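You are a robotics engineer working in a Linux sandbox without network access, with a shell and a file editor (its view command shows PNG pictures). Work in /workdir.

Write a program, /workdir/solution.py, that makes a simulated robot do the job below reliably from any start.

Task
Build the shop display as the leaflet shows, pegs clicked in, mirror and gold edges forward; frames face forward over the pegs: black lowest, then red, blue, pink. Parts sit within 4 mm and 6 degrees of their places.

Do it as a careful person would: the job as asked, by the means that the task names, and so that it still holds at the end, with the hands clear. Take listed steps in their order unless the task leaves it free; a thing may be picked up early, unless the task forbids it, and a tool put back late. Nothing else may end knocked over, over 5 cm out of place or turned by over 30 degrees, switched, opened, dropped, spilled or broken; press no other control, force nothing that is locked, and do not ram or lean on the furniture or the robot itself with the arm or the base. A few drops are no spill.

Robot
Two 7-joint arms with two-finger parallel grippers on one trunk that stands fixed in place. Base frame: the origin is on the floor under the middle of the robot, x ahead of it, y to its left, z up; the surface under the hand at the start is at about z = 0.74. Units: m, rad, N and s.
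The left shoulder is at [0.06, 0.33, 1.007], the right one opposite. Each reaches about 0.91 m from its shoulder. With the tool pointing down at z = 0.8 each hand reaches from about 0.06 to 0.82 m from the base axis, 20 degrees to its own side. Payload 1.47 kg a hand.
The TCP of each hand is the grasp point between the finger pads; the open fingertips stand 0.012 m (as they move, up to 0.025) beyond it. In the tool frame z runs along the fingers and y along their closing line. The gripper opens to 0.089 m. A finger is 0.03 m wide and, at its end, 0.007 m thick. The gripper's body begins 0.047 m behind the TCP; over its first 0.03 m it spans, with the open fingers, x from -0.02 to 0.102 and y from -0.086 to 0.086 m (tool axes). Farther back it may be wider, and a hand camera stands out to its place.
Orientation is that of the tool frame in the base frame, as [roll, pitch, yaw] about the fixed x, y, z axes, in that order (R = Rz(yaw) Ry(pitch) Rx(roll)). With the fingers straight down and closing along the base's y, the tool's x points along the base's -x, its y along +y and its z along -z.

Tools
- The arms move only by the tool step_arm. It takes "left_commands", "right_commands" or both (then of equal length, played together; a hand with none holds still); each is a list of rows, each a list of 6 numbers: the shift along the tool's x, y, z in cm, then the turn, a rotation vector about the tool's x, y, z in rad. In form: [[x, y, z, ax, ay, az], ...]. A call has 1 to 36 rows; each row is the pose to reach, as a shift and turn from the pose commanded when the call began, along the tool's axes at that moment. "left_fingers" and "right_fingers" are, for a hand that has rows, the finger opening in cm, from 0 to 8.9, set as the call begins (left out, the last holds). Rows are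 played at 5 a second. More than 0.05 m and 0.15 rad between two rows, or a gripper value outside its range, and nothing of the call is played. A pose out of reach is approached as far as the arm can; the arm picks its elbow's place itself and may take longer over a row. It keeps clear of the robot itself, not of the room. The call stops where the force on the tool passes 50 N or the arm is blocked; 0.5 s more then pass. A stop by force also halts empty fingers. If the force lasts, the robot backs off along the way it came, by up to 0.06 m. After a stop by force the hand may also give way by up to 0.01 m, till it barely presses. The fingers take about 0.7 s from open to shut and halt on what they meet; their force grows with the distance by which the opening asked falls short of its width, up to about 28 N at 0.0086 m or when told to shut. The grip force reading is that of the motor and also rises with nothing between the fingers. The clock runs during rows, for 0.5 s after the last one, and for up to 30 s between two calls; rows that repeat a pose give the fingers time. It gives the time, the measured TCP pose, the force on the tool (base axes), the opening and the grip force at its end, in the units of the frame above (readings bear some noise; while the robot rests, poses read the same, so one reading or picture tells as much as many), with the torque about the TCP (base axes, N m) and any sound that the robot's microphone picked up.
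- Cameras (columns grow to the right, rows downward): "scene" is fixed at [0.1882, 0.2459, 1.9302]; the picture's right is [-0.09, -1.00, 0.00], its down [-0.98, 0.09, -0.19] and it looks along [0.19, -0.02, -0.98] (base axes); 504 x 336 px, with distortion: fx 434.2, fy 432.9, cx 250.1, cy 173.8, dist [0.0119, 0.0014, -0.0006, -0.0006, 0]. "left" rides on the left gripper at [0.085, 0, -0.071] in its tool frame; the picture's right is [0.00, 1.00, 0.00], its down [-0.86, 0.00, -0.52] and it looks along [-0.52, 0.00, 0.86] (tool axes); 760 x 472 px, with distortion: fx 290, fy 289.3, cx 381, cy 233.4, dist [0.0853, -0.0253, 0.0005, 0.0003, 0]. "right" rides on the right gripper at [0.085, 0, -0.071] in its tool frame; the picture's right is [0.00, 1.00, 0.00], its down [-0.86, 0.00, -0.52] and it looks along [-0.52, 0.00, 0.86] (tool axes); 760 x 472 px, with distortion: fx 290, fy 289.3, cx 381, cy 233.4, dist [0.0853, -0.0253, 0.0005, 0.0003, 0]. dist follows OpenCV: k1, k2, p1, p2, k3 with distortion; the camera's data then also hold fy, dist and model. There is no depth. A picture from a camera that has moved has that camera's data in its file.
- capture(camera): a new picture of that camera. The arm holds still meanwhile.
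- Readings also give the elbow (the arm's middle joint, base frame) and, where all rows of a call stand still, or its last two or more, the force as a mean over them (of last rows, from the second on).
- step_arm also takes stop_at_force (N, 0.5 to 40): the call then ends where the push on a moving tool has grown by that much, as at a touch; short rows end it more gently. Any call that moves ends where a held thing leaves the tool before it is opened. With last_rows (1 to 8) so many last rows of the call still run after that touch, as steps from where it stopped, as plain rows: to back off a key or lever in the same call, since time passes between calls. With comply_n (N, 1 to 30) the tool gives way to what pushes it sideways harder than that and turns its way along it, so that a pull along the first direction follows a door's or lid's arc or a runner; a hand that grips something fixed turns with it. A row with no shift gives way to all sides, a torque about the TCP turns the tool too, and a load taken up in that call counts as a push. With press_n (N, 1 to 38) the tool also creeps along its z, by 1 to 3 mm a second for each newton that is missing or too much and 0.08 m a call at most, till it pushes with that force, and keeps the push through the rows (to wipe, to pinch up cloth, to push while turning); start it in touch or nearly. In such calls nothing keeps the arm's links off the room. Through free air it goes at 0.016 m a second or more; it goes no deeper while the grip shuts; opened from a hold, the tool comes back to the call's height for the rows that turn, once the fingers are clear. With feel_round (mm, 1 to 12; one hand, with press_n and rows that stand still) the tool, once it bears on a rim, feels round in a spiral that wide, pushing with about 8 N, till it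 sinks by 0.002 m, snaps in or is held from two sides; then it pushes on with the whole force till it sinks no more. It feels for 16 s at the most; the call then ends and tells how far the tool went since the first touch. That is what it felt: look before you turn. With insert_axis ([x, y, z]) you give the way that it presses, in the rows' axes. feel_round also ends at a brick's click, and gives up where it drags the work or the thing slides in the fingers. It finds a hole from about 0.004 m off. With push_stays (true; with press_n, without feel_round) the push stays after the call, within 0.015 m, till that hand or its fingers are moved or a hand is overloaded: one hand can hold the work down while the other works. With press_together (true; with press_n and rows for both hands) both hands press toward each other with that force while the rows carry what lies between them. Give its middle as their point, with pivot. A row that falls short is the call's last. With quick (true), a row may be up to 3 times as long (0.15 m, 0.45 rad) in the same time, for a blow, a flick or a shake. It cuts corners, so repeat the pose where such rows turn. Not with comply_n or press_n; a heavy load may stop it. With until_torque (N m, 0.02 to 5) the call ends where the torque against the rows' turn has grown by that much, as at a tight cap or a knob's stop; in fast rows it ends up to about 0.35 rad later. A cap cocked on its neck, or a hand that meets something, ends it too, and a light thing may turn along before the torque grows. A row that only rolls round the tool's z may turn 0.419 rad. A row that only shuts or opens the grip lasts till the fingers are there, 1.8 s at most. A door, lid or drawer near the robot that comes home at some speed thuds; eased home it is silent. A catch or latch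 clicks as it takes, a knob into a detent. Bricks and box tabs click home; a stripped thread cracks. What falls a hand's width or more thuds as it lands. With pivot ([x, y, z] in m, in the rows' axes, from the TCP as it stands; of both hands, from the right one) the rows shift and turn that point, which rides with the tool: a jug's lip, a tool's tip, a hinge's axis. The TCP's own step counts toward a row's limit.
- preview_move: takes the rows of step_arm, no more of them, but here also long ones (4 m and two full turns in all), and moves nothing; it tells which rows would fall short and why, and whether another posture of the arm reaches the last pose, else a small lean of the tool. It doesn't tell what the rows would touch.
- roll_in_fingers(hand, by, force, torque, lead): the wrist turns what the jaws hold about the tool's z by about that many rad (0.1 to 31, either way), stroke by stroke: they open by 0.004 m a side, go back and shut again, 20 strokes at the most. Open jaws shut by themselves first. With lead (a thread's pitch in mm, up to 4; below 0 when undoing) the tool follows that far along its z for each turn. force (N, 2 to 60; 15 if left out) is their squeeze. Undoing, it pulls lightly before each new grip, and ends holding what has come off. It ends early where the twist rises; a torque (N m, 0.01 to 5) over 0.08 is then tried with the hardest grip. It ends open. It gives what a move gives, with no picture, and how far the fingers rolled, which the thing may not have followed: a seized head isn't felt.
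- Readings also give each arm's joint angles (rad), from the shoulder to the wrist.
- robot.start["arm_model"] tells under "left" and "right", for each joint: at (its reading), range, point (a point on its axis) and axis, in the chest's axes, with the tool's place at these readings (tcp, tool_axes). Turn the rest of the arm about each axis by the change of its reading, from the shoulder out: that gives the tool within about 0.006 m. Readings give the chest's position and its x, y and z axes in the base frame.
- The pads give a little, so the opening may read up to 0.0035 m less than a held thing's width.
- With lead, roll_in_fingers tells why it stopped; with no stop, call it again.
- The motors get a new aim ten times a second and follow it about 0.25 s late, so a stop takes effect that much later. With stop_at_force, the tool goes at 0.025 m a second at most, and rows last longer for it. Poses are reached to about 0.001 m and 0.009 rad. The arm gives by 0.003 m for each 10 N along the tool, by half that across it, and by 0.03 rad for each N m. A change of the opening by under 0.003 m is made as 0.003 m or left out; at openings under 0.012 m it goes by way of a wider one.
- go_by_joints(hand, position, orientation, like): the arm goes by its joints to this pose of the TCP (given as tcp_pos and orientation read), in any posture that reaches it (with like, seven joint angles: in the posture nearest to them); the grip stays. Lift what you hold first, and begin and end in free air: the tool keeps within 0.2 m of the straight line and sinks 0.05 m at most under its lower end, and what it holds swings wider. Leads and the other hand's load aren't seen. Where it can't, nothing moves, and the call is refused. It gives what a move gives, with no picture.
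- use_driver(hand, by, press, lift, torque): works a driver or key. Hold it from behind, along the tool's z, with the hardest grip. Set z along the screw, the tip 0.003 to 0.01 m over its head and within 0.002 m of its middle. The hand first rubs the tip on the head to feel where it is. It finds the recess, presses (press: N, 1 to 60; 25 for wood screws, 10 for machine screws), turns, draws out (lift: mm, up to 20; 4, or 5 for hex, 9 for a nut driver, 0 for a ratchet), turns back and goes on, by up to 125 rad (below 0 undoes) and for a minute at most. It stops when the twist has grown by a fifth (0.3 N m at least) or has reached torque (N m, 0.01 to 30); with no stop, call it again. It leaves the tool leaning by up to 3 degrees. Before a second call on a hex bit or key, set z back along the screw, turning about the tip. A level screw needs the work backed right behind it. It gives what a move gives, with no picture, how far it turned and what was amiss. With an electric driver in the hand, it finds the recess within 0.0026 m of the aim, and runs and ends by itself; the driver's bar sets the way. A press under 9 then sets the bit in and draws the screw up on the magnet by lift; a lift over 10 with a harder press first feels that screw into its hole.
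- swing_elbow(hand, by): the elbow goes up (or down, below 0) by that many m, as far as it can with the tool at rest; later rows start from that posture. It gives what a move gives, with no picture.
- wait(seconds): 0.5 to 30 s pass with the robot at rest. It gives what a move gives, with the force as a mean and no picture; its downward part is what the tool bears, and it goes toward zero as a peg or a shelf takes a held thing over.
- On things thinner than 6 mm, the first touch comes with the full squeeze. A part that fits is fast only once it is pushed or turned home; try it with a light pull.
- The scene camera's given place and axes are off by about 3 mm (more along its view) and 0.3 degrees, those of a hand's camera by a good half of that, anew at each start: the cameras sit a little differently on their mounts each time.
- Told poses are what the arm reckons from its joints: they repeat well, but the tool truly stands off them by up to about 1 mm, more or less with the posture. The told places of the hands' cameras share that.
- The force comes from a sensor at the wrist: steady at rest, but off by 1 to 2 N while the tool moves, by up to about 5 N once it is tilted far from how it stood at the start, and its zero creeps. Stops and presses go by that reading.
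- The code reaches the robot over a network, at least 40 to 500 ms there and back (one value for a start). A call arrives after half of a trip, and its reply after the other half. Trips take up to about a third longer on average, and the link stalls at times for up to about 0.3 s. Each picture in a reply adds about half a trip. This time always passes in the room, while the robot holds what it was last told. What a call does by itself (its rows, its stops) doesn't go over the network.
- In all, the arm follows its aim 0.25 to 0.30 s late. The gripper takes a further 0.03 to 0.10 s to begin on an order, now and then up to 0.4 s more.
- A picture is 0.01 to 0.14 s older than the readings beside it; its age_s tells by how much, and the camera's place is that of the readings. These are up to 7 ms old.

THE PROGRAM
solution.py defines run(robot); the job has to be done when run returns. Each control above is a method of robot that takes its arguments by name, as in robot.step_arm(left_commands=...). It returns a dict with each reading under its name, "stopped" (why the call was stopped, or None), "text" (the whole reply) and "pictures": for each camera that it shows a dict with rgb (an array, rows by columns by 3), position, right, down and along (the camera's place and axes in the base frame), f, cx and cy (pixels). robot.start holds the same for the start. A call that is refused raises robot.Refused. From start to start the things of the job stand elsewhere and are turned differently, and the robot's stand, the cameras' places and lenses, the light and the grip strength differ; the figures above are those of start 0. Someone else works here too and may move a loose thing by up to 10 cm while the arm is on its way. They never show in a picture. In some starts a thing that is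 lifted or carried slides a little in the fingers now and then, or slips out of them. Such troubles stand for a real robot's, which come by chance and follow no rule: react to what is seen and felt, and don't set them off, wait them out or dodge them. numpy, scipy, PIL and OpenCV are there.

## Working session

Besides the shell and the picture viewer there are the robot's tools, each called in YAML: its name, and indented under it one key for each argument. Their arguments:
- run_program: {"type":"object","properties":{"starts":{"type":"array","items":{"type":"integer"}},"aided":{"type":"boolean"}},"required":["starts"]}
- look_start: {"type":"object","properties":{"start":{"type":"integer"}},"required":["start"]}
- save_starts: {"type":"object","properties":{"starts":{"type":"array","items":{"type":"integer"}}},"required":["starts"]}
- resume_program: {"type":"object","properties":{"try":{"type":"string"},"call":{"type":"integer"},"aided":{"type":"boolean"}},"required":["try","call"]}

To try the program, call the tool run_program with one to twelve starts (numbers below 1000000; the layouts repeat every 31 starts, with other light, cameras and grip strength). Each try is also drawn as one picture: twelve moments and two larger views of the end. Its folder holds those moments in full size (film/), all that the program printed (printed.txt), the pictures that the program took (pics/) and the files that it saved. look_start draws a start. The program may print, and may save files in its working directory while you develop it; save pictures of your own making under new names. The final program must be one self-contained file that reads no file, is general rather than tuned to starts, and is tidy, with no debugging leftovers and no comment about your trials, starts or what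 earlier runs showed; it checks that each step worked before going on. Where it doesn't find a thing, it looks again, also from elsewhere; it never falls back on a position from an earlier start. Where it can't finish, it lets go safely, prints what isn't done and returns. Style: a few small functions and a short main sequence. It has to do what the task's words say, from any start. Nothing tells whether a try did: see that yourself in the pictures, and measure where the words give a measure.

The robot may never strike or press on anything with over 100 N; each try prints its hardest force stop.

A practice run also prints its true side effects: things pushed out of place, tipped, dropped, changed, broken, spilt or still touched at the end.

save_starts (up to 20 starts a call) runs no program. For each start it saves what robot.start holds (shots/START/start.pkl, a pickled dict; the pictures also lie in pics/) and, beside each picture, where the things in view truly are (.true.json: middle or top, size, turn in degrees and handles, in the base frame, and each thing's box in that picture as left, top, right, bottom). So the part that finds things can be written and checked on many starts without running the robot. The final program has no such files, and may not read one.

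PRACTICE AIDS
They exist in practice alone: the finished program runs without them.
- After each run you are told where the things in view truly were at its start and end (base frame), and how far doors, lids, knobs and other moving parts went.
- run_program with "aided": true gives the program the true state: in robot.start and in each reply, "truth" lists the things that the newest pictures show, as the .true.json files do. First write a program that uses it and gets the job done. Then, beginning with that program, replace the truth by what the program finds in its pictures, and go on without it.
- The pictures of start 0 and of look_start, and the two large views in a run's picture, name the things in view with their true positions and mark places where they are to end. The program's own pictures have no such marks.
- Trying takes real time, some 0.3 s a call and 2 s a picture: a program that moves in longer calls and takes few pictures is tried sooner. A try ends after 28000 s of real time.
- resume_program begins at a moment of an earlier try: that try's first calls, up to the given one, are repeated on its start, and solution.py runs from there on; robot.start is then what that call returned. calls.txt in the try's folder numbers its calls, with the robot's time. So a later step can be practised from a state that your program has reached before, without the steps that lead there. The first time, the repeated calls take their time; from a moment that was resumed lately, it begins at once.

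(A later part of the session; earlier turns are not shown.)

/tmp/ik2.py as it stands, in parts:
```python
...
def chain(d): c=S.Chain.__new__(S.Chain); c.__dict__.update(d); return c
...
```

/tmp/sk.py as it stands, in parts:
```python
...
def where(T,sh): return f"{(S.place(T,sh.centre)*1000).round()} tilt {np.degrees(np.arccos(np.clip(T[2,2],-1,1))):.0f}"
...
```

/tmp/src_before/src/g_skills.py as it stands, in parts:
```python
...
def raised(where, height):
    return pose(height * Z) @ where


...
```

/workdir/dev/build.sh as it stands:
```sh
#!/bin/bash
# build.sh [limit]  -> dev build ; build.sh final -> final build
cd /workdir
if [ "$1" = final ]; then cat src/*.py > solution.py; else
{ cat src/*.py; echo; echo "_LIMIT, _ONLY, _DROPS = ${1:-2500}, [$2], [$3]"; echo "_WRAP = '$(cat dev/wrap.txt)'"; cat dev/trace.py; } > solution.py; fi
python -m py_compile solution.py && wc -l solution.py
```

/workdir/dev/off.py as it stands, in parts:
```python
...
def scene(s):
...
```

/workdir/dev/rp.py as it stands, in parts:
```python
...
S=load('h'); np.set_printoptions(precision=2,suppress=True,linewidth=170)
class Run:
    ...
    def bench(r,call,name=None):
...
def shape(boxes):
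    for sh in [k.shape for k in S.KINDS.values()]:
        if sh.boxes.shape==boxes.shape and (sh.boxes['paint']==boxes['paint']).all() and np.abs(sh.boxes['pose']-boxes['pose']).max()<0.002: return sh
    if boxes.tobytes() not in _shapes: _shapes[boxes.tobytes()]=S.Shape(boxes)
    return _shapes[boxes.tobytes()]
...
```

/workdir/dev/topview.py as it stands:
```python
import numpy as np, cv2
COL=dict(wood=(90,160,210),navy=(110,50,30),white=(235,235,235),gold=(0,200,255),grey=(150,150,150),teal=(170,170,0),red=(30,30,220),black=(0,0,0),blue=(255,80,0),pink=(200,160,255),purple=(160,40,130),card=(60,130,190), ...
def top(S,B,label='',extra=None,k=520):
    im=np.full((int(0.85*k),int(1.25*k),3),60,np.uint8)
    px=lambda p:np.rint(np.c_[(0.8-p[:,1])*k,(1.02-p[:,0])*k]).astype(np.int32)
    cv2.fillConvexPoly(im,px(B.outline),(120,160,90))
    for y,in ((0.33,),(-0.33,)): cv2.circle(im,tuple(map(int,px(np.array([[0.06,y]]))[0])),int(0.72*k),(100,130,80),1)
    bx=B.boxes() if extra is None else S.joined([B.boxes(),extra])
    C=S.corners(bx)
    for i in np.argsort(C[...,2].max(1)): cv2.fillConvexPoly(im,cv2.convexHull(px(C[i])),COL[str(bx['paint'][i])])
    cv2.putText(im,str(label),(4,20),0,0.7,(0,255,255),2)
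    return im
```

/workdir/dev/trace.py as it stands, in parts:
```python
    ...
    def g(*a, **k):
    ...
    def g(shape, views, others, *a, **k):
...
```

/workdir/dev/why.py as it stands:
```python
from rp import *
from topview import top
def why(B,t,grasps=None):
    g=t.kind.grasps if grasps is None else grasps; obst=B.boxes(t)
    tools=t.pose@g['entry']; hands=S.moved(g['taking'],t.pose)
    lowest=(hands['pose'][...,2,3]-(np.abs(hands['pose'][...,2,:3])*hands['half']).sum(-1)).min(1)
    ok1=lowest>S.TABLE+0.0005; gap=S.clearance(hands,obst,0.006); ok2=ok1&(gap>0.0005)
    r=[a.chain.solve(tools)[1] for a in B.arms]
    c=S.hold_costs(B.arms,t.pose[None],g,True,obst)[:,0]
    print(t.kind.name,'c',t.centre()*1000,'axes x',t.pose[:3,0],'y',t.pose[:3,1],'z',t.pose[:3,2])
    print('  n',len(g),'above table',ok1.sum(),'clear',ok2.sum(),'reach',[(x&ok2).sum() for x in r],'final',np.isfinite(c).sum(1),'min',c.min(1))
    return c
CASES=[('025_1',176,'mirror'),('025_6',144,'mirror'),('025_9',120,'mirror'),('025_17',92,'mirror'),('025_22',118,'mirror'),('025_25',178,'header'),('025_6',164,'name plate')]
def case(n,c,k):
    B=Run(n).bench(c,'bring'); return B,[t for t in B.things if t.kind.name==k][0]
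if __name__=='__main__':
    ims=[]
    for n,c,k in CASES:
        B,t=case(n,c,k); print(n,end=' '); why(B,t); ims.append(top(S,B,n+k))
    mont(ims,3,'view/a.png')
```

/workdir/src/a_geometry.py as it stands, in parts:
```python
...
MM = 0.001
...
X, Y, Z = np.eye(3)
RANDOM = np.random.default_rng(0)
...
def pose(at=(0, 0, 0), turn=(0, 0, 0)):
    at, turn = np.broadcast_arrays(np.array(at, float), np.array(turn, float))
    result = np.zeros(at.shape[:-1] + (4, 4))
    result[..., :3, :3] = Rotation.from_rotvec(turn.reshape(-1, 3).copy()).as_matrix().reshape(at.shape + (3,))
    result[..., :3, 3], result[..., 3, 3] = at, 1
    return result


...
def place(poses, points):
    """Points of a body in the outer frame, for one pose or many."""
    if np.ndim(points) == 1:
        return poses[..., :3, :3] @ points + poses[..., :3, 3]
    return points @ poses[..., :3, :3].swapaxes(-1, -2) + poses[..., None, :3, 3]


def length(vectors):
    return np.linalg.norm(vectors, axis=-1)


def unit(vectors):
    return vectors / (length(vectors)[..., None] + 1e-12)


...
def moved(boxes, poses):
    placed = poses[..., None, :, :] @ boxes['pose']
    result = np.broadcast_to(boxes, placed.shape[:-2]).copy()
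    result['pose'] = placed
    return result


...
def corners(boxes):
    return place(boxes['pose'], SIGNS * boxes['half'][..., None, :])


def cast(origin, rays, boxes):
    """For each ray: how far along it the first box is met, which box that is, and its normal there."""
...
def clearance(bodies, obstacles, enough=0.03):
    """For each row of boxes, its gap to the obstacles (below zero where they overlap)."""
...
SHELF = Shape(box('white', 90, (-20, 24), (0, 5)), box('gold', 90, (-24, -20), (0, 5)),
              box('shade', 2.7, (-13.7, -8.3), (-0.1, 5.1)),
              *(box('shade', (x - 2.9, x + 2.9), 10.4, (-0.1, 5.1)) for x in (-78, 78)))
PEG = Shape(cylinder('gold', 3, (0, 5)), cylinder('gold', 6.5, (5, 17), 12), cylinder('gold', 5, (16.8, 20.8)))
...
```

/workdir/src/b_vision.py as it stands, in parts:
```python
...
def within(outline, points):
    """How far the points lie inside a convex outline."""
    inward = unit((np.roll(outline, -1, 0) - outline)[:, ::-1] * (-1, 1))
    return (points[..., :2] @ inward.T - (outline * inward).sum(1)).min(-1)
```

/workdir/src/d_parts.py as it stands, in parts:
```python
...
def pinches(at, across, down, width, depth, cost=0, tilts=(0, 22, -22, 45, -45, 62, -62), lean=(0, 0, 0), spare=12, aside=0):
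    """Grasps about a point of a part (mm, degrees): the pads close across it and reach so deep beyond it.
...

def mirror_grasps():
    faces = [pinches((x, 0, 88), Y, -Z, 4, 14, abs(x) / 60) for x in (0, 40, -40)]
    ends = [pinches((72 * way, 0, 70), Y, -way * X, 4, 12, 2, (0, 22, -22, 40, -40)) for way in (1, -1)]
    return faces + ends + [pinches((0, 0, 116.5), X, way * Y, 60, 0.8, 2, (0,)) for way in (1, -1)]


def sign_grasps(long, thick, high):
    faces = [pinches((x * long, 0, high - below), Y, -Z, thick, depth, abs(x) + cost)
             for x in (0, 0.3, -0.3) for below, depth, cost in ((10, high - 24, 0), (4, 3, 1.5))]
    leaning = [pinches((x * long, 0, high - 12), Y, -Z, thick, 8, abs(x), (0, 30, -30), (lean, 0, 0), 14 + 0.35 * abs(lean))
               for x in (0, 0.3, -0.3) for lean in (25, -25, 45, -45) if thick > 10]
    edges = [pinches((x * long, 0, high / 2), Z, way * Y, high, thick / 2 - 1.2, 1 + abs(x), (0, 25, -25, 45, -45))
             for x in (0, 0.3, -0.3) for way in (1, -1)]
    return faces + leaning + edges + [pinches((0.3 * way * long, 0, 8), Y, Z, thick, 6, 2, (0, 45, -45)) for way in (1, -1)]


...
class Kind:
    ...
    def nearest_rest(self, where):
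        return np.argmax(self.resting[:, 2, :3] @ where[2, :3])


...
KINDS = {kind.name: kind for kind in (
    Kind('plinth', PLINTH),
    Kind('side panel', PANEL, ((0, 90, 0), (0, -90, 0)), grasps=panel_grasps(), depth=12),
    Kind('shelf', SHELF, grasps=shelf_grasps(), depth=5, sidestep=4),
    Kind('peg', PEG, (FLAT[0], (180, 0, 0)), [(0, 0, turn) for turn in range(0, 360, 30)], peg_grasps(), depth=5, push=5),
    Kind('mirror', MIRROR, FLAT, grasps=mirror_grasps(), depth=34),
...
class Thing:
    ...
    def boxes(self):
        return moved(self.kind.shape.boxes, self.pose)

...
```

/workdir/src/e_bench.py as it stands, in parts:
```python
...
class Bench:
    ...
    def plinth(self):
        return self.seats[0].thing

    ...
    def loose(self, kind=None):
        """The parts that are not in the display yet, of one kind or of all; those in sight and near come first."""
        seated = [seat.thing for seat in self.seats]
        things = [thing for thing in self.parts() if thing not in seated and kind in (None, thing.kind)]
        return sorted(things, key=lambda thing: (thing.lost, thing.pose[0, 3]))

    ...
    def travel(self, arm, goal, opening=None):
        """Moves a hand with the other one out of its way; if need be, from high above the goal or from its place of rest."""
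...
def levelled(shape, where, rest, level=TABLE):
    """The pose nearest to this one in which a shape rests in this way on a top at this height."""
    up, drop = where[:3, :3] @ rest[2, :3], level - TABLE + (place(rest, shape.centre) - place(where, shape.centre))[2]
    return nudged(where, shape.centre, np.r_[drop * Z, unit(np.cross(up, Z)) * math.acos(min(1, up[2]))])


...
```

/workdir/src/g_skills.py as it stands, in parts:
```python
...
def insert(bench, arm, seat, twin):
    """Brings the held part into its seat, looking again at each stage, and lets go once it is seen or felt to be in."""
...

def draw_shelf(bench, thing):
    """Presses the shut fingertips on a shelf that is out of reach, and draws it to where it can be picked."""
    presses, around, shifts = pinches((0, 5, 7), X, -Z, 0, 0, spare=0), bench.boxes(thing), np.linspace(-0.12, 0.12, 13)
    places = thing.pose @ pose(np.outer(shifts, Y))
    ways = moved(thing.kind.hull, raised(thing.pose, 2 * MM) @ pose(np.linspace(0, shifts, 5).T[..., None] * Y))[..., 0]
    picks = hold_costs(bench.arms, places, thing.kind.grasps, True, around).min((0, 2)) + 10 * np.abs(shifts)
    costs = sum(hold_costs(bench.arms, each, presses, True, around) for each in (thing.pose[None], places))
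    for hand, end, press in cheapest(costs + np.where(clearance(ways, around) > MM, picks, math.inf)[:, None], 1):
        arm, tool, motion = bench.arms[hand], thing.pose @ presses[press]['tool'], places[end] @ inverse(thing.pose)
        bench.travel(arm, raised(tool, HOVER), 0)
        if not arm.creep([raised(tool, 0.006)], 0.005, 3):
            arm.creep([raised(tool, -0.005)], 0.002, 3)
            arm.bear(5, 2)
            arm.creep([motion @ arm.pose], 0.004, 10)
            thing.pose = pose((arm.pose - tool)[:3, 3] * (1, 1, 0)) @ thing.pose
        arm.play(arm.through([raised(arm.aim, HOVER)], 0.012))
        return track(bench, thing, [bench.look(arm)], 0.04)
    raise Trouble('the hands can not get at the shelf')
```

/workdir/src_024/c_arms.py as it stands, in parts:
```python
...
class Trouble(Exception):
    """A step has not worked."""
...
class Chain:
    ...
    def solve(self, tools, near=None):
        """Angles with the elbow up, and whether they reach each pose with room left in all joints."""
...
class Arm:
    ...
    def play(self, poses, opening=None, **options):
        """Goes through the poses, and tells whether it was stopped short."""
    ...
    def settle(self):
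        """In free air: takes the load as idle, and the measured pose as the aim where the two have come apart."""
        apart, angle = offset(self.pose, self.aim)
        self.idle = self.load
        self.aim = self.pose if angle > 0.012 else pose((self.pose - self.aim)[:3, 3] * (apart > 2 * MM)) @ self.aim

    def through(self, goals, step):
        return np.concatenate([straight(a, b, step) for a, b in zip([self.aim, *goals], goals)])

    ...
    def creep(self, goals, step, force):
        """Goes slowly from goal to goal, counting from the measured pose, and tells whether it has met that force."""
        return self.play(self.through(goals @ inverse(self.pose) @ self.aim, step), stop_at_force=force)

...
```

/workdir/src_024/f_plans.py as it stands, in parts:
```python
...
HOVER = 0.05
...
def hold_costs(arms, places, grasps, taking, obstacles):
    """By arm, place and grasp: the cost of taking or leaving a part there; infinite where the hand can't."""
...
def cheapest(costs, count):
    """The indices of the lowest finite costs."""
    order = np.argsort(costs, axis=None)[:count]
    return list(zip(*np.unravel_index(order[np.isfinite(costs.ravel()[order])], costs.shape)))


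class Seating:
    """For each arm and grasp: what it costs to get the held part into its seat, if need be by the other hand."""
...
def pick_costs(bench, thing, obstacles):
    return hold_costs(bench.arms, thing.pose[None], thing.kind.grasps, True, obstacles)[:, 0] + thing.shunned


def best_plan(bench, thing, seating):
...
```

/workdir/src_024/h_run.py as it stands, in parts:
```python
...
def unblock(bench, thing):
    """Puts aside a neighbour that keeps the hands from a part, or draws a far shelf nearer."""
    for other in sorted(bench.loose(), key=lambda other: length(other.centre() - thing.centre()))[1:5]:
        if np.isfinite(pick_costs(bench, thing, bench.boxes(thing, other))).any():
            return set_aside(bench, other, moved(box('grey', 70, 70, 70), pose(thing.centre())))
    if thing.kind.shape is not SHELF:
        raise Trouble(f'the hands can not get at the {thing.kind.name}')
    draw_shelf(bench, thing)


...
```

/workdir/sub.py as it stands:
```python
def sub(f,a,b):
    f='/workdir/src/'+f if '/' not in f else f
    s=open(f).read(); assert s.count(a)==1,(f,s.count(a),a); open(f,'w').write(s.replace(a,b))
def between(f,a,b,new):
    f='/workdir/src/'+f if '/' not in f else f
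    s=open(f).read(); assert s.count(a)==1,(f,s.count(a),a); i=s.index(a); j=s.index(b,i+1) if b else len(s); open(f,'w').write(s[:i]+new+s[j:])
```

```bash
cd /workdir && sed -n 417,440p runs/025_start25/log.txt | cut -c1-170; for s in 0 10 13 14; do grep -A22 "take_hold mirror" runs/024_start$s/log.txt | grep -E "fingers=0|n=5 " | head -2 | cut -c1-120; done
```

```text
   213 #90   take_hold mirror@(571 110 800) left grasp at(0 0 88) z(0.00 0.00 -1.00) x(1.00 0.00 0.00) w4
   213 #90    park right
   213 #90    move left (571 110 892) yaw 1.4 tilt 180.0 0.016
   223 #91     step l n=18  -> (571.6 109.9 891.7) F(-0.2 -0.3 0.4) w12.0  q(1.24 0.59 -1.01 1.77 0.56 1.10 0.07)
   224 #92     step l n=2 fingers=1.6 -> (571.7 110.4 892.0) F(-0.1 0.1 0.0) w16.1 
   224 #93    picture left
   224 #93    track mirror@(571 110 800)
   224 #93     refit share 0.76 of 40 moved (0.8 -0.4 -0.0) (0.0 -0.0 0.2) cpu 0.1
   224 #93     =  (572 109 744) yaw 1.6 tilt 0.0 | est-true (0.1 -0.7 -0.0) yaw 2.0 tilt 0
   228 #94    step l n=11 stop_at_force=6 -> (572.2 109.9 841.5) F(0.3 0.0 -0.1) w16.1 
   228 #95    picture left
   228 #95    track mirror@(572 109 800)
   228 #95     refit share 0.65 of 32 moved (1.0 0.0 0.1) (0.0 -0.0 -0.1) cpu 0.1
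   228 #95     =  (573 109 744) yaw 1.5 tilt 0.0 | est-true (1.1 -0.6 0.1) yaw 2.0 tilt 0
   228 #95    close_on left mirror@(573 109 800)
   230 #96     step l n=2 fingers=0.0 -> (572.1 109.7 841.9) F(0.4 -0.3 0.1) w3.9 
   232 #97   step l n=6  -> (572.5 109.0 882.0) F(-0.2 0.1 -1.2) w3.9 
   232 #97   insert left seat mirror (0 109 124) (0 0 0) yaw 0.0 tilt 0.0
   232 #97    park right
   232 #97    move left (672 251 1022) yaw -90.1 tilt 180.0
   234 #98     step l n=3  -> (581.7 106.4 971.8) F(-0.2 0.2 -1.3) w3.9 
   234 #98     FORCED DROP (582 106 874) yaw -6.1 tilt 0.2
   235 #99     step l n=2 fingers=2.4 -> (581.8 106.3 971.7) F(0.0 0.2 -0.1) w23.9 
   237 #100    wait r n=0 seconds=1 -> (299.9 -619.6 1120.6) F(-0.6 0.0 0.1) w88.9 
   668 #319    step l n=5  -> (545.8 46.2 891.9) F(-0.1 0.3 -0.1) w16.1 
   672 #323    step l n=2 fingers=0.0 -> (545.0 45.3 842.4) F(-0.1 0.7 -0.4) w3.9 
   657 #315    step l n=2 fingers=0.0 -> (669.2 92.5 842.0) F(-0.7 -0.3 1.1) w4.0 
   753 #349    step l n=2 fingers=0.0 -> (558.6 -4.6 845.5) F(-0.5 -1.0 -0.2) w3.9 
   818 #378    step l n=2 fingers=0.0 -> (687.0 113.7 845.5) F(-0.1 0.3 0.4) w4.0 
```

```bash
cd /workdir && export OMP_NUM_THREADS=1 && cp -r src src_025 && python - <<'EOF'
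from sub import *
between('d_parts.py','def mirror_grasps():','def sign_grasps','''def mirror_grasps():
    faces = [pinches((x, 0, 88), Y, -Z, 4, 14, abs(x) / 60) for x in (0, 40, -40)]
    ends = [pinches((72 * way, 0, 70), Y, -way * X, 4, 12, 2, (0, 22, -22, 40, -40)) for way in (1, -1)]
    rim = [(x, z, down) for x in (0, 40, -40, 72, -72) for z, down in ((93, -Z), (7, Z))]
    rim += [(83 * way, z, -way * X) for way in (1, -1) for z in (18, 50, 82)]
    shallow = [pinches((x, 0, z), Y, down, 4, 9, 4) for x, z, down in rim]
    tab = [pinches((0, 0, 117), X, way * Y, 60, depth, 5 - depth, (0,)) for way in (1, -1) for depth in (3, 1.1, 0.4, -0.4)]
    return faces + ends + shallow + tab


''')
between('g_skills.py','def draw_shelf(bench, thing):',None,'''def drawn_to(thing, shifts, around):
    """Where a part comes to lie when it is drawn so far, and whether its way there is free."""
    kind, ends = thing.kind, pose(shifts) @ thing.pose
    halves = np.tile(kind.hull, 2)
    axis = kind.hull['half'][0].argmax()
    halves['half'][:, axis] /= 2
    halves['pose'][:, axis, 3] += halves['half'][:, axis] * (1, -1)
    borne = (clearance(moved(halves, raised(ends, -2 * MM)).reshape(-1, 1), around).reshape(-1, 2) < 0).all(1)
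    flat = pose(shifts) @ levelled(kind.shape, thing.pose, kind.resting[kind.nearest_rest(thing.pose)])
    ends = np.where(borne[:, None, None], ends, flat)
    ways = moved(kind.shape.boxes, pose(np.linspace(0, shifts, 7) + 2 * MM * Z) @ thing.pose)
    gaps = clearance(ways, around)
    return ends, (gaps > np.minimum(MM, gaps[0] - 0.5 * MM)).all(0) & (clearance(moved(kind.hull, raised(ends, 2 * MM)), around) > MM)


def plan_drawing(bench, thing):
    """The hand, its pose on top of a part, and the shift by which the part gets to where it can be picked."""
    centre, around = thing.centre(), bench.boxes(thing)
    top = centre + (0.1 - cast(centre + 0.1 * Z, -Z[None], moved(thing.kind.hull, thing.pose))[0][0]) * Z
    presses = np.concatenate([pinches((0, 0, 2), across, -Z, 0, 0, spare=0) for across in (X, Y, unit(X + Y), unit(X - Y))])
    shifts = RANDOM.uniform(-0.14, 0.14, (300, 3)) * (1, 1, 0)
    ends, free = drawn_to(thing, shifts, around)
    free &= within(bench.outline, place(ends, corners(thing.kind.hull)[0])).min(1) > 0.01
    ends, shifts = ends[free][:80], shifts[free][:80]
    if len(ends):
        picks = hold_costs(bench.arms, ends, thing.kind.grasps, True, around).min((0, 2)) + 15 * length(shifts)
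        picks -= 60 * clearance(moved(thing.kind.hull, raised(ends, 2 * MM)), around, 0.04)
        for end, in cheapest(picks, 8):
            stations = pose(top + np.linspace(0, shifts[end], 4))
            for hand, press in cheapest(hold_costs(bench.arms, stations, presses, True, around).sum(1), 1):
                return bench.arms[hand], stations[0] @ presses[press]['tool'], shifts[end]
    raise Trouble(f'the hands can not get at the {thing.kind.name}')


def draw_part(bench, thing):
    """Presses the shut fingertips on a flat part that can't be picked, and draws it to where it can."""
    arm, tool, shift = plan_drawing(bench, thing)
    bench.travel(arm, raised(tool, HOVER), 0)
    if not arm.creep([raised(tool, 0.008)], 0.005, 3) and arm.creep([raised(tool, -0.008)], 0.002, 3):
        arm.play(arm.through([arm.aim, pose(shift) @ arm.aim], 0.004), press_n=5, insert_axis=(-arm.aim[2, :3]).tolist())
        thing.pose, arm.aim = pose((arm.pose - tool)[:3, 3] * (1, 1, 0)) @ thing.pose, arm.pose
    arm.play(arm.through([raised(arm.aim, HOVER)], 0.012))
    arm.settle()
    thing.lost = True
''')
sub('h_run.py','''    if thing.kind.shape is not SHELF:
        raise Trouble(f'the hands can not get at the {thing.kind.name}')
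    draw_shelf(bench, thing)''','''    if not thing.kind.push or thing.kind.shape is PEG:
        raise Trouble(f'the hands can not get at the {thing.kind.name}')
    draw_part(bench, thing)''')
EOF
sed -i 's/draw_shelf/draw_part plan_drawing/' dev/wrap.txt; cat dev/wrap.txt; cd dev; python why.py; cat > /tmp/t1.py <<'EOF'
from why import *
for n,c,k in CASES:
    B,t=case(n,c,k); t0=time.time()
    try:
        a,tool,sh=S.plan_drawing(B,t); print(n,k,a.side,tool[:3,2],sh*1000,round(time.time()-t0,1))
    except S.Trouble as e: print(n,k,e,round(time.time()-t0,1))
    seat=next(s for s in B.seats if s.kind is t.kind); t0=time.time()
    p=S.best_plan(B,t,S.Seating(B,seat,B.plinth.pose,B.boxes(t))); print('   plan',p.cost,p.first and p.first.grasp['at']*1000,p.second and p.second.grasp['at']*1000,p.spot is not None,round(time.time()-t0,1))
EOF
PYTHONPATH=/workdir/dev python /tmp/t1.py
```

```text
overview survey track track_held seek look_at best_plan choose_site close_on let_go take_hold take_over reach_in hand_over put_down seat_pose insert work_in find_hole search_round measure click_in sits_right confirm draw_display empty_hands set_aside unblock make_room prepare bring inspect draw_part plan_drawing025_1 mirror c [565.32   4.56 791.56] axes x [ 0.99 -0.08 -0.08] y [-0.01  0.67 -0.74] z [0.11 0.73 0.67]
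  n 258 above table 123 clear 23 reach [np.int64(6), np.int64(0)] final [1 0] min [4.52  inf]
025_6 mirror c [704.21  41.03 744.27] axes x [-0.95  0.32  0.  ] y [ 0.    0.01 -1.  ] z [-0.32 -0.95 -0.01]
  n 258 above table 8 clear 8 reach [np.int64(6), np.int64(6)] final [6 6] min [3.16 2.2 ]
025_9 mirror c [687.5  240.97 756.26] axes x [ 0.86  0.5  -0.12] y [-0.13  0.   -0.99] z [-0.49  0.87  0.07]
  n 258 above table 8 clear 2 reach [np.int64(0), np.int64(0)] final [0 0] min [inf inf]
025_17 mirror c [609.87 174.06 758.78] axes x [ 0.69  0.71 -0.11] y [-0.16  0.   -0.99] z [-0.7   0.7   0.12]
  n 258 above table 8 clear 2 reach [np.int64(0), np.int64(0)] final [0 0] min [inf inf]
025_22 mirror c [522.52 -35.98 774.74] axes x [0.98 0.17 0.03] y [-0.07  0.23  0.97] z [ 0.16 -0.96  0.23]
  n 258 above table 8 clear 8 reach [np.int64(6), np.int64(6)] final [6 6] min [2.45 2.45]
025_25 header c [805.97 257.84 746.03] axes x [-0.36  0.93  0.  ] y [-0.  0. -1.] z [-0.93 -0.36  0.  ]
  n 208 above table 24 clear 20 reach [np.int64(3), np.int64(0)] final [0 0] min [inf inf]
025_6 name plate c [252.65 189.21 742.05] axes x [-0.16  0.99 -0.  ] y [-0. -0. -1.] z [-0.99 -0.16  0.  ]
  n 154 above table 24 clear 0 reach [np.int64(0), np.int64(0)] final [0 0] min [inf inf]Traceback (most recent call last):
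  File "/tmp/t1.py", line 1, in <module>
    from why import *
  File "/workdir/dev/why.py", line 1, in <module>
    from rp import *
  File "/workdir/dev/rp.py", line 3, in <module>
    from dv import *; from geo import loadpic; from mont import mont; import pickle,re,time
    ^^^^^^^^^^^^^^^^
  File "/workdir/dv.py", line 2, in <module>
    import glob, numpy as np, cv2, math, types, sys
ModuleNotFoundError: No module named 'cv2'
```

```bash
cd /workdir/dev && export OMP_NUM_THREADS=1 && cp /tmp/t1.py t1.py && python t1.py
```

```text
025_1 mirror the hands can not get at the mirror 0.4
   plan 8.519911663532618 [72.  0. 93.] None False 0.5
025_6 mirror left [ 0.26 -0.26 -0.93] [ -14.06 -104.33   -0.  ] 1.1
   plan 4.19994758282621 [  0.   0. 117.] None False 0.5
025_9 mirror the hands can not get at the mirror 0.3
   plan inf None None False 0.5
025_17 mirror left [ 0. -0. -1.] [96.87  5.64 -0.  ] 0.4
   plan inf None None False 0.3
025_22 mirror left [ 0.  0. -1.] [-41.29  -6.79  -0.  ] 0.5
   plan 4.452350286046608 [  0.   0. 117.] None False 0.4
025_25 header the hands can not get at the header 1.7
   plan inf None None False 0.4
025_6 name plate right [ 0. -0. -1.] [-14.09  18.22   0.  ] 0.4
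   plan inf None None False 0.4
```

```bash
cd /workdir/dev && export OMP_NUM_THREADS=1 && cat > t2.py <<'EOF'
from why import *
for n,c,k in CASES[2:4]:
    B,t=case(n,c,k); g=t.kind.grasps; g=g[g['width']>0.05]
    for x in g[::2]:
        T=t.pose@x['entry']; h=S.moved(x['taking'],t.pose)
        print(n,T[:3,3]*1000,T[:3,2],[(o.kind.name,round(1000*S.clearance(h[None],o.boxes())[0],1)) for o in B.things if o is not t and S.clearance(h[None],o.boxes())[0]<0.005],S.corners(h)[...,2].min(),[a.chain.solve(T[None])[1] for a in B.arms])
for n,c,k in (CASES[2],CASES[5]):
    B,t=case(n,c,k); around=B.boxes(t)
    shifts = S.RANDOM.uniform(-0.14, 0.14, (300, 3)) * (1, 1, 0)
    ends, free = S.drawn_to(t, shifts, around); print(n,free.sum())
    picks = S.hold_costs(B.arms, ends[free], t.kind.grasps, True, around).min((0, 2)); print(np.isfinite(picks).sum(), shifts[free][np.isfinite(picks)][:5])
    presses = np.concatenate([S.pinches((0, 0, 2), across, -S.Z, 0, 0, spare=0) for across in (S.X, S.Y, S.unit(S.X + S.Y), S.unit(S.X - S.Y))])
    top=t.centre()+0.006*S.Z
    print(np.isfinite(S.hold_costs(B.arms,S.pose(top)[None],presses,True,around)).sum())
EOF
python t2.py; python - <<'EOF'
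import sys; sys.path.insert(0,'/workdir/dev')
EOF
```

```text
025_9 [659.66 293.85 777.44] [-0.13  0.   -0.99] [('plinth', np.float64(0.9)), ('side panel', np.float64(-11.3))] 0.7519870365186657 [array([ True]), array([False])]
025_9 [659.92 293.85 779.32] [-0.13  0.   -0.99] [('plinth', np.float64(2.8)), ('side panel', np.float64(-11.2))] 0.7538701899440616 [array([ True]), array([False])]
025_9 [660.01 293.85 780.02] [-0.13  0.   -0.99] [('plinth', np.float64(3.5)), ('side panel', np.float64(-11.2))] 0.7545639833113127 [array([ True]), array([False])]
025_9 [ 9.88e+07 -1.73e+08 -1.33e+07] [-0.13  0.   -0.99] [] -13265.206486227877 [array([False]), array([False])]
025_9 [655.06 293.85 743.08] [ 0.13 -0.    0.99] [('plinth', np.float64(-20.8)), ('side panel', np.float64(-1.5))] 0.5738765544926101 [array([False]), array([False])]
025_9 [654.81 293.85 741.2 ] [ 0.13 -0.    0.99] [('plinth', np.float64(-20.8)), ('side panel', np.float64(-1.5))] 0.5719934010672143 [array([False]), array([False])]
025_9 [654.71 293.85 740.5 ] [ 0.13 -0.    0.99] [('plinth', np.float64(-20.8)), ('side panel', np.float64(-1.5))] 0.5712996076999631 [array([False]), array([False])]
025_9 [-9.88e+07  1.73e+08  1.33e+07] [ 0.13 -0.    0.99] [] 13266.532349818886 [array([False]), array([False])]
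025_17 [569.84 216.76 783.15] [-0.16  0.   -0.99] [('plinth', np.float64(-0.7)), ('side panel', np.float64(-32.2))] 0.7571339232594132 [array([ True]), array([False])]
025_17 [570.15 216.75 785.03] [-0.16  0.   -0.99] [('plinth', np.float64(1.2)), ('side panel', np.float64(-30.3))] 0.7590082490715362 [array([ True]), array([False])]
025_17 [570.26 216.75 785.72] [-0.16  0.   -0.99] [('plinth', np.float64(1.9)), ('side panel', np.float64(-29.6))] 0.759698790160213 [array([ True]), array([False])]
025_17 [ 1.41e+08 -1.40e+08 -2.40e+07] [-0.16  0.   -0.99] [] -23999.947689640172 [array([False]), array([False])]
025_17 [564.16 216.93 748.95] [ 0.16 -0.    0.99] [('plinth', np.float64(-26.4))] 0.5785421301330778 [array([False]), array([False])]
025_17 [563.85 216.93 747.08] [ 0.16 -0.    0.99] [('plinth', np.float64(-28.2))] 0.5766678043209548 [array([False]), array([False])]
025_17 [563.73 216.94 746.39] [ 0.16 -0.    0.99] [('plinth', np.float64(-28.9))] 0.5759772632322779 [array([False]), array([False])]
025_17 [-1.41e+08  1.40e+08  2.40e+07] [ 0.16 -0.    0.99] [] 24001.283365693565 [array([False]), array([False])]
025_9 0Traceback (most recent call last):
  File "/workdir/dev/t2.py", line 11, in <module>
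    picks = S.hold_costs(B.arms, ends[free], t.kind.grasps, True, around).min((0, 2)); print(np.isfinite(picks).sum(), shifts[free][np.isfinite(picks)][:5])
            ~~~~~~~~~~~~^^^^^^^^^^^^^^^^^^^^^^^^^^^^^^^^^^^^^^^^^^^^^^^^^
  File "/workdir/src/f_plans.py", line 34, in hold_costs
    hands = moved(grasps['taking' if taking else 'leaving'], places[:, None]).reshape(len(tools), -1)
ValueError: cannot reshape array of size 0 into shape (0,newaxis)
```

View /workdir/dev/view/a.png

```text
The path /workdir/dev/view/a.png does not exist. Please provide a valid path.
```

```bash
cd /workdir && export OMP_NUM_THREADS=1 && python - <<'EOF'
from sub import *
sub('d_parts.py',"pinches((0, 0, 117), X, way * Y, 60, depth, 5 - depth, (0,)) for way in (1, -1) for depth in (3, 1.1, 0.4, -0.4)]","pinches((0, -way, 117), X, way * Y, 60, depth, 6 - depth, (0,)) for way in (1, -1) for depth in (4, 2.1, 1.4, 0.7)]")
EOF
python dev/why.py | grep -c final
```

```text
7
```

View /workdir/view/a.png

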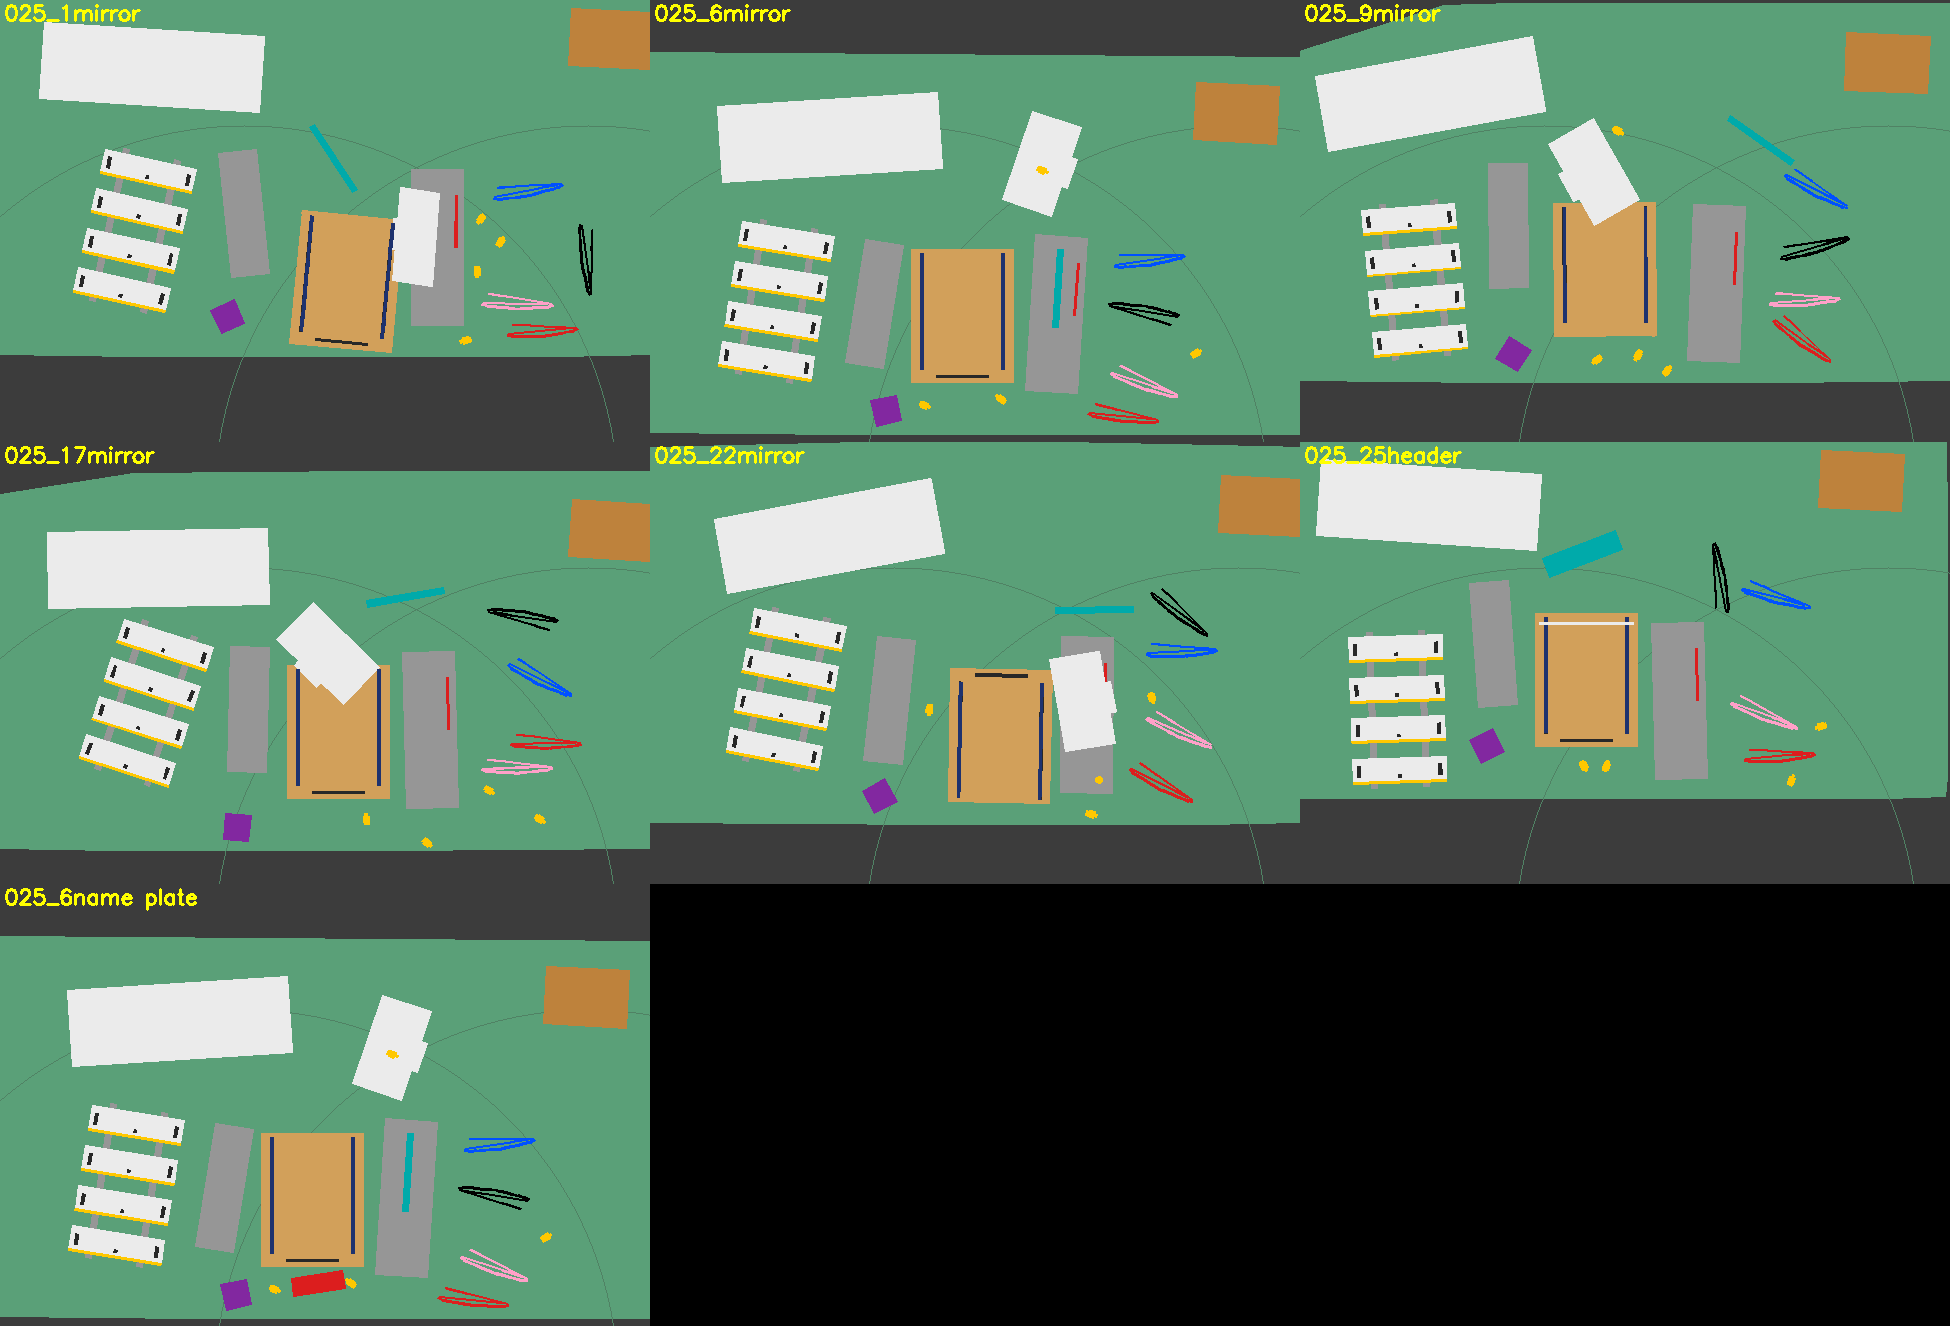

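```bash
cd /workdir/dev && export OMP_NUM_THREADS=1 && cat > t2.py <<'EOF'
from why import *
for n,c,k in (CASES[2],CASES[5]):
    B,t=case(n,c,k); around=B.boxes(t)
    shifts = S.RANDOM.uniform(-0.14, 0.14, (300, 3)) * (1, 1, 0)
    ends, free = S.drawn_to(t, shifts, around); print(n,free.sum())
    if free.any():
        picks = S.hold_costs(B.arms, ends[free], t.kind.grasps, True, around).min((0, 2)); print(np.isfinite(picks).sum(), shifts[free][np.isfinite(picks)][:5])
    presses = np.concatenate([S.pinches((0, 0, 2), across, -S.Z, 0, 0, spare=0) for across in (S.X, S.Y, S.unit(S.X + S.Y), S.unit(S.X - S.Y))])
    for d in (0,0.02,0.04,0.06):
        top=t.centre()+0.006*S.Z-d*S.X
        print(d,np.isfinite(S.hold_costs(B.arms,S.pose(top)[None],presses,True,around)).sum())
EOF
python t2.py; python t1.py
```

```text
025_9 0
0 19
0.02 13
0.04 7
0.06 1
025_25 132
4 [[-0.02  0.03  0.  ]
 [-0.03  0.07  0.  ]
 [-0.03  0.02 -0.  ]
 [-0.03  0.07 -0.  ]]
0 0
0.02 0
0.04 2
0.06 3
025_1 mirror the hands can not get at the mirror 0.3
   plan 8.519911663532618 [72.  0. 93.] None False 0.3
025_6 mirror left [ 0.26 -0.26 -0.93] [ -14.06 -104.33   -0.  ] 0.8
   plan 4.199947582842233 [  0.  -1. 117.] None False 0.3
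025_9 mirror the hands can not get at the mirror 0.2
   plan inf None None False 0.3
025_17 mirror left [ 0. -0. -1.] [96.87  5.64 -0.  ] 0.4
   plan inf None None False 0.3
025_22 mirror left [ 0.  0. -1.] [-41.29  -6.79  -0.  ] 0.4
   plan 4.452350286046608 [  0.   1. 117.] None False 0.3
025_25 header the hands can not get at the header 1.7
   plan inf None None False 0.4
025_6 name plate right [ 0. -0. -1.] [-14.09  18.22   0.  ] 0.3
   plan inf None None False 0.3
```

```bash
cd /workdir && export OMP_NUM_THREADS=1 && python - <<'EOF'
from sub import *
sub('g_skills.py',"pose(shift) @ arm.aim], 0.004), press_n=5","pose(shift) @ arm.aim], 0.006), press_n=5")
EOF
cat > dev/t3.py <<'EOF'
from off import *
for s in (15,16):
    B=scene(s)
    for t in B.loose(S.KINDS['shelf']):
        c=S.pick_costs(B,t,B.boxes(t)).min(); print(s,t.centre(),c)
        if np.isinf(c):
            for k in range(4):
                try:
                    a,tool,sh=S.plan_drawing(B,t); print('  ',a.side,tool[:3,2],sh*1000,sh@t.pose[:3,:3]*1000)
                except S.Trouble as e: print(e)
EOF
python dev/t3.py; dev/build.sh 1300 1,2,3,7,11,14 3,7,11,14
```

```text
15 [0.59 0.66 0.75] 0.0
15 [0.67 0.65 0.75] 0.0
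15 [0.75 0.65 0.75] 1.5167964006089942
15 [0.83 0.65 0.75] inf
the hands can not get at the shelf
the hands can not get at the shelf
the hands can not get at the shelf
the hands can not get at the shelf
16 [0.6  0.49 0.75] 0.0
16 [0.67 0.52 0.75] 0.0
16 [0.74 0.56 0.75] 1.3119664524657537
16 [0.81 0.59 0.75] inf
the hands can not get at the shelf
the hands can not get at the shelf
the hands can not get at the shelf
the hands can not get at the shelf
2188 solution.py
```

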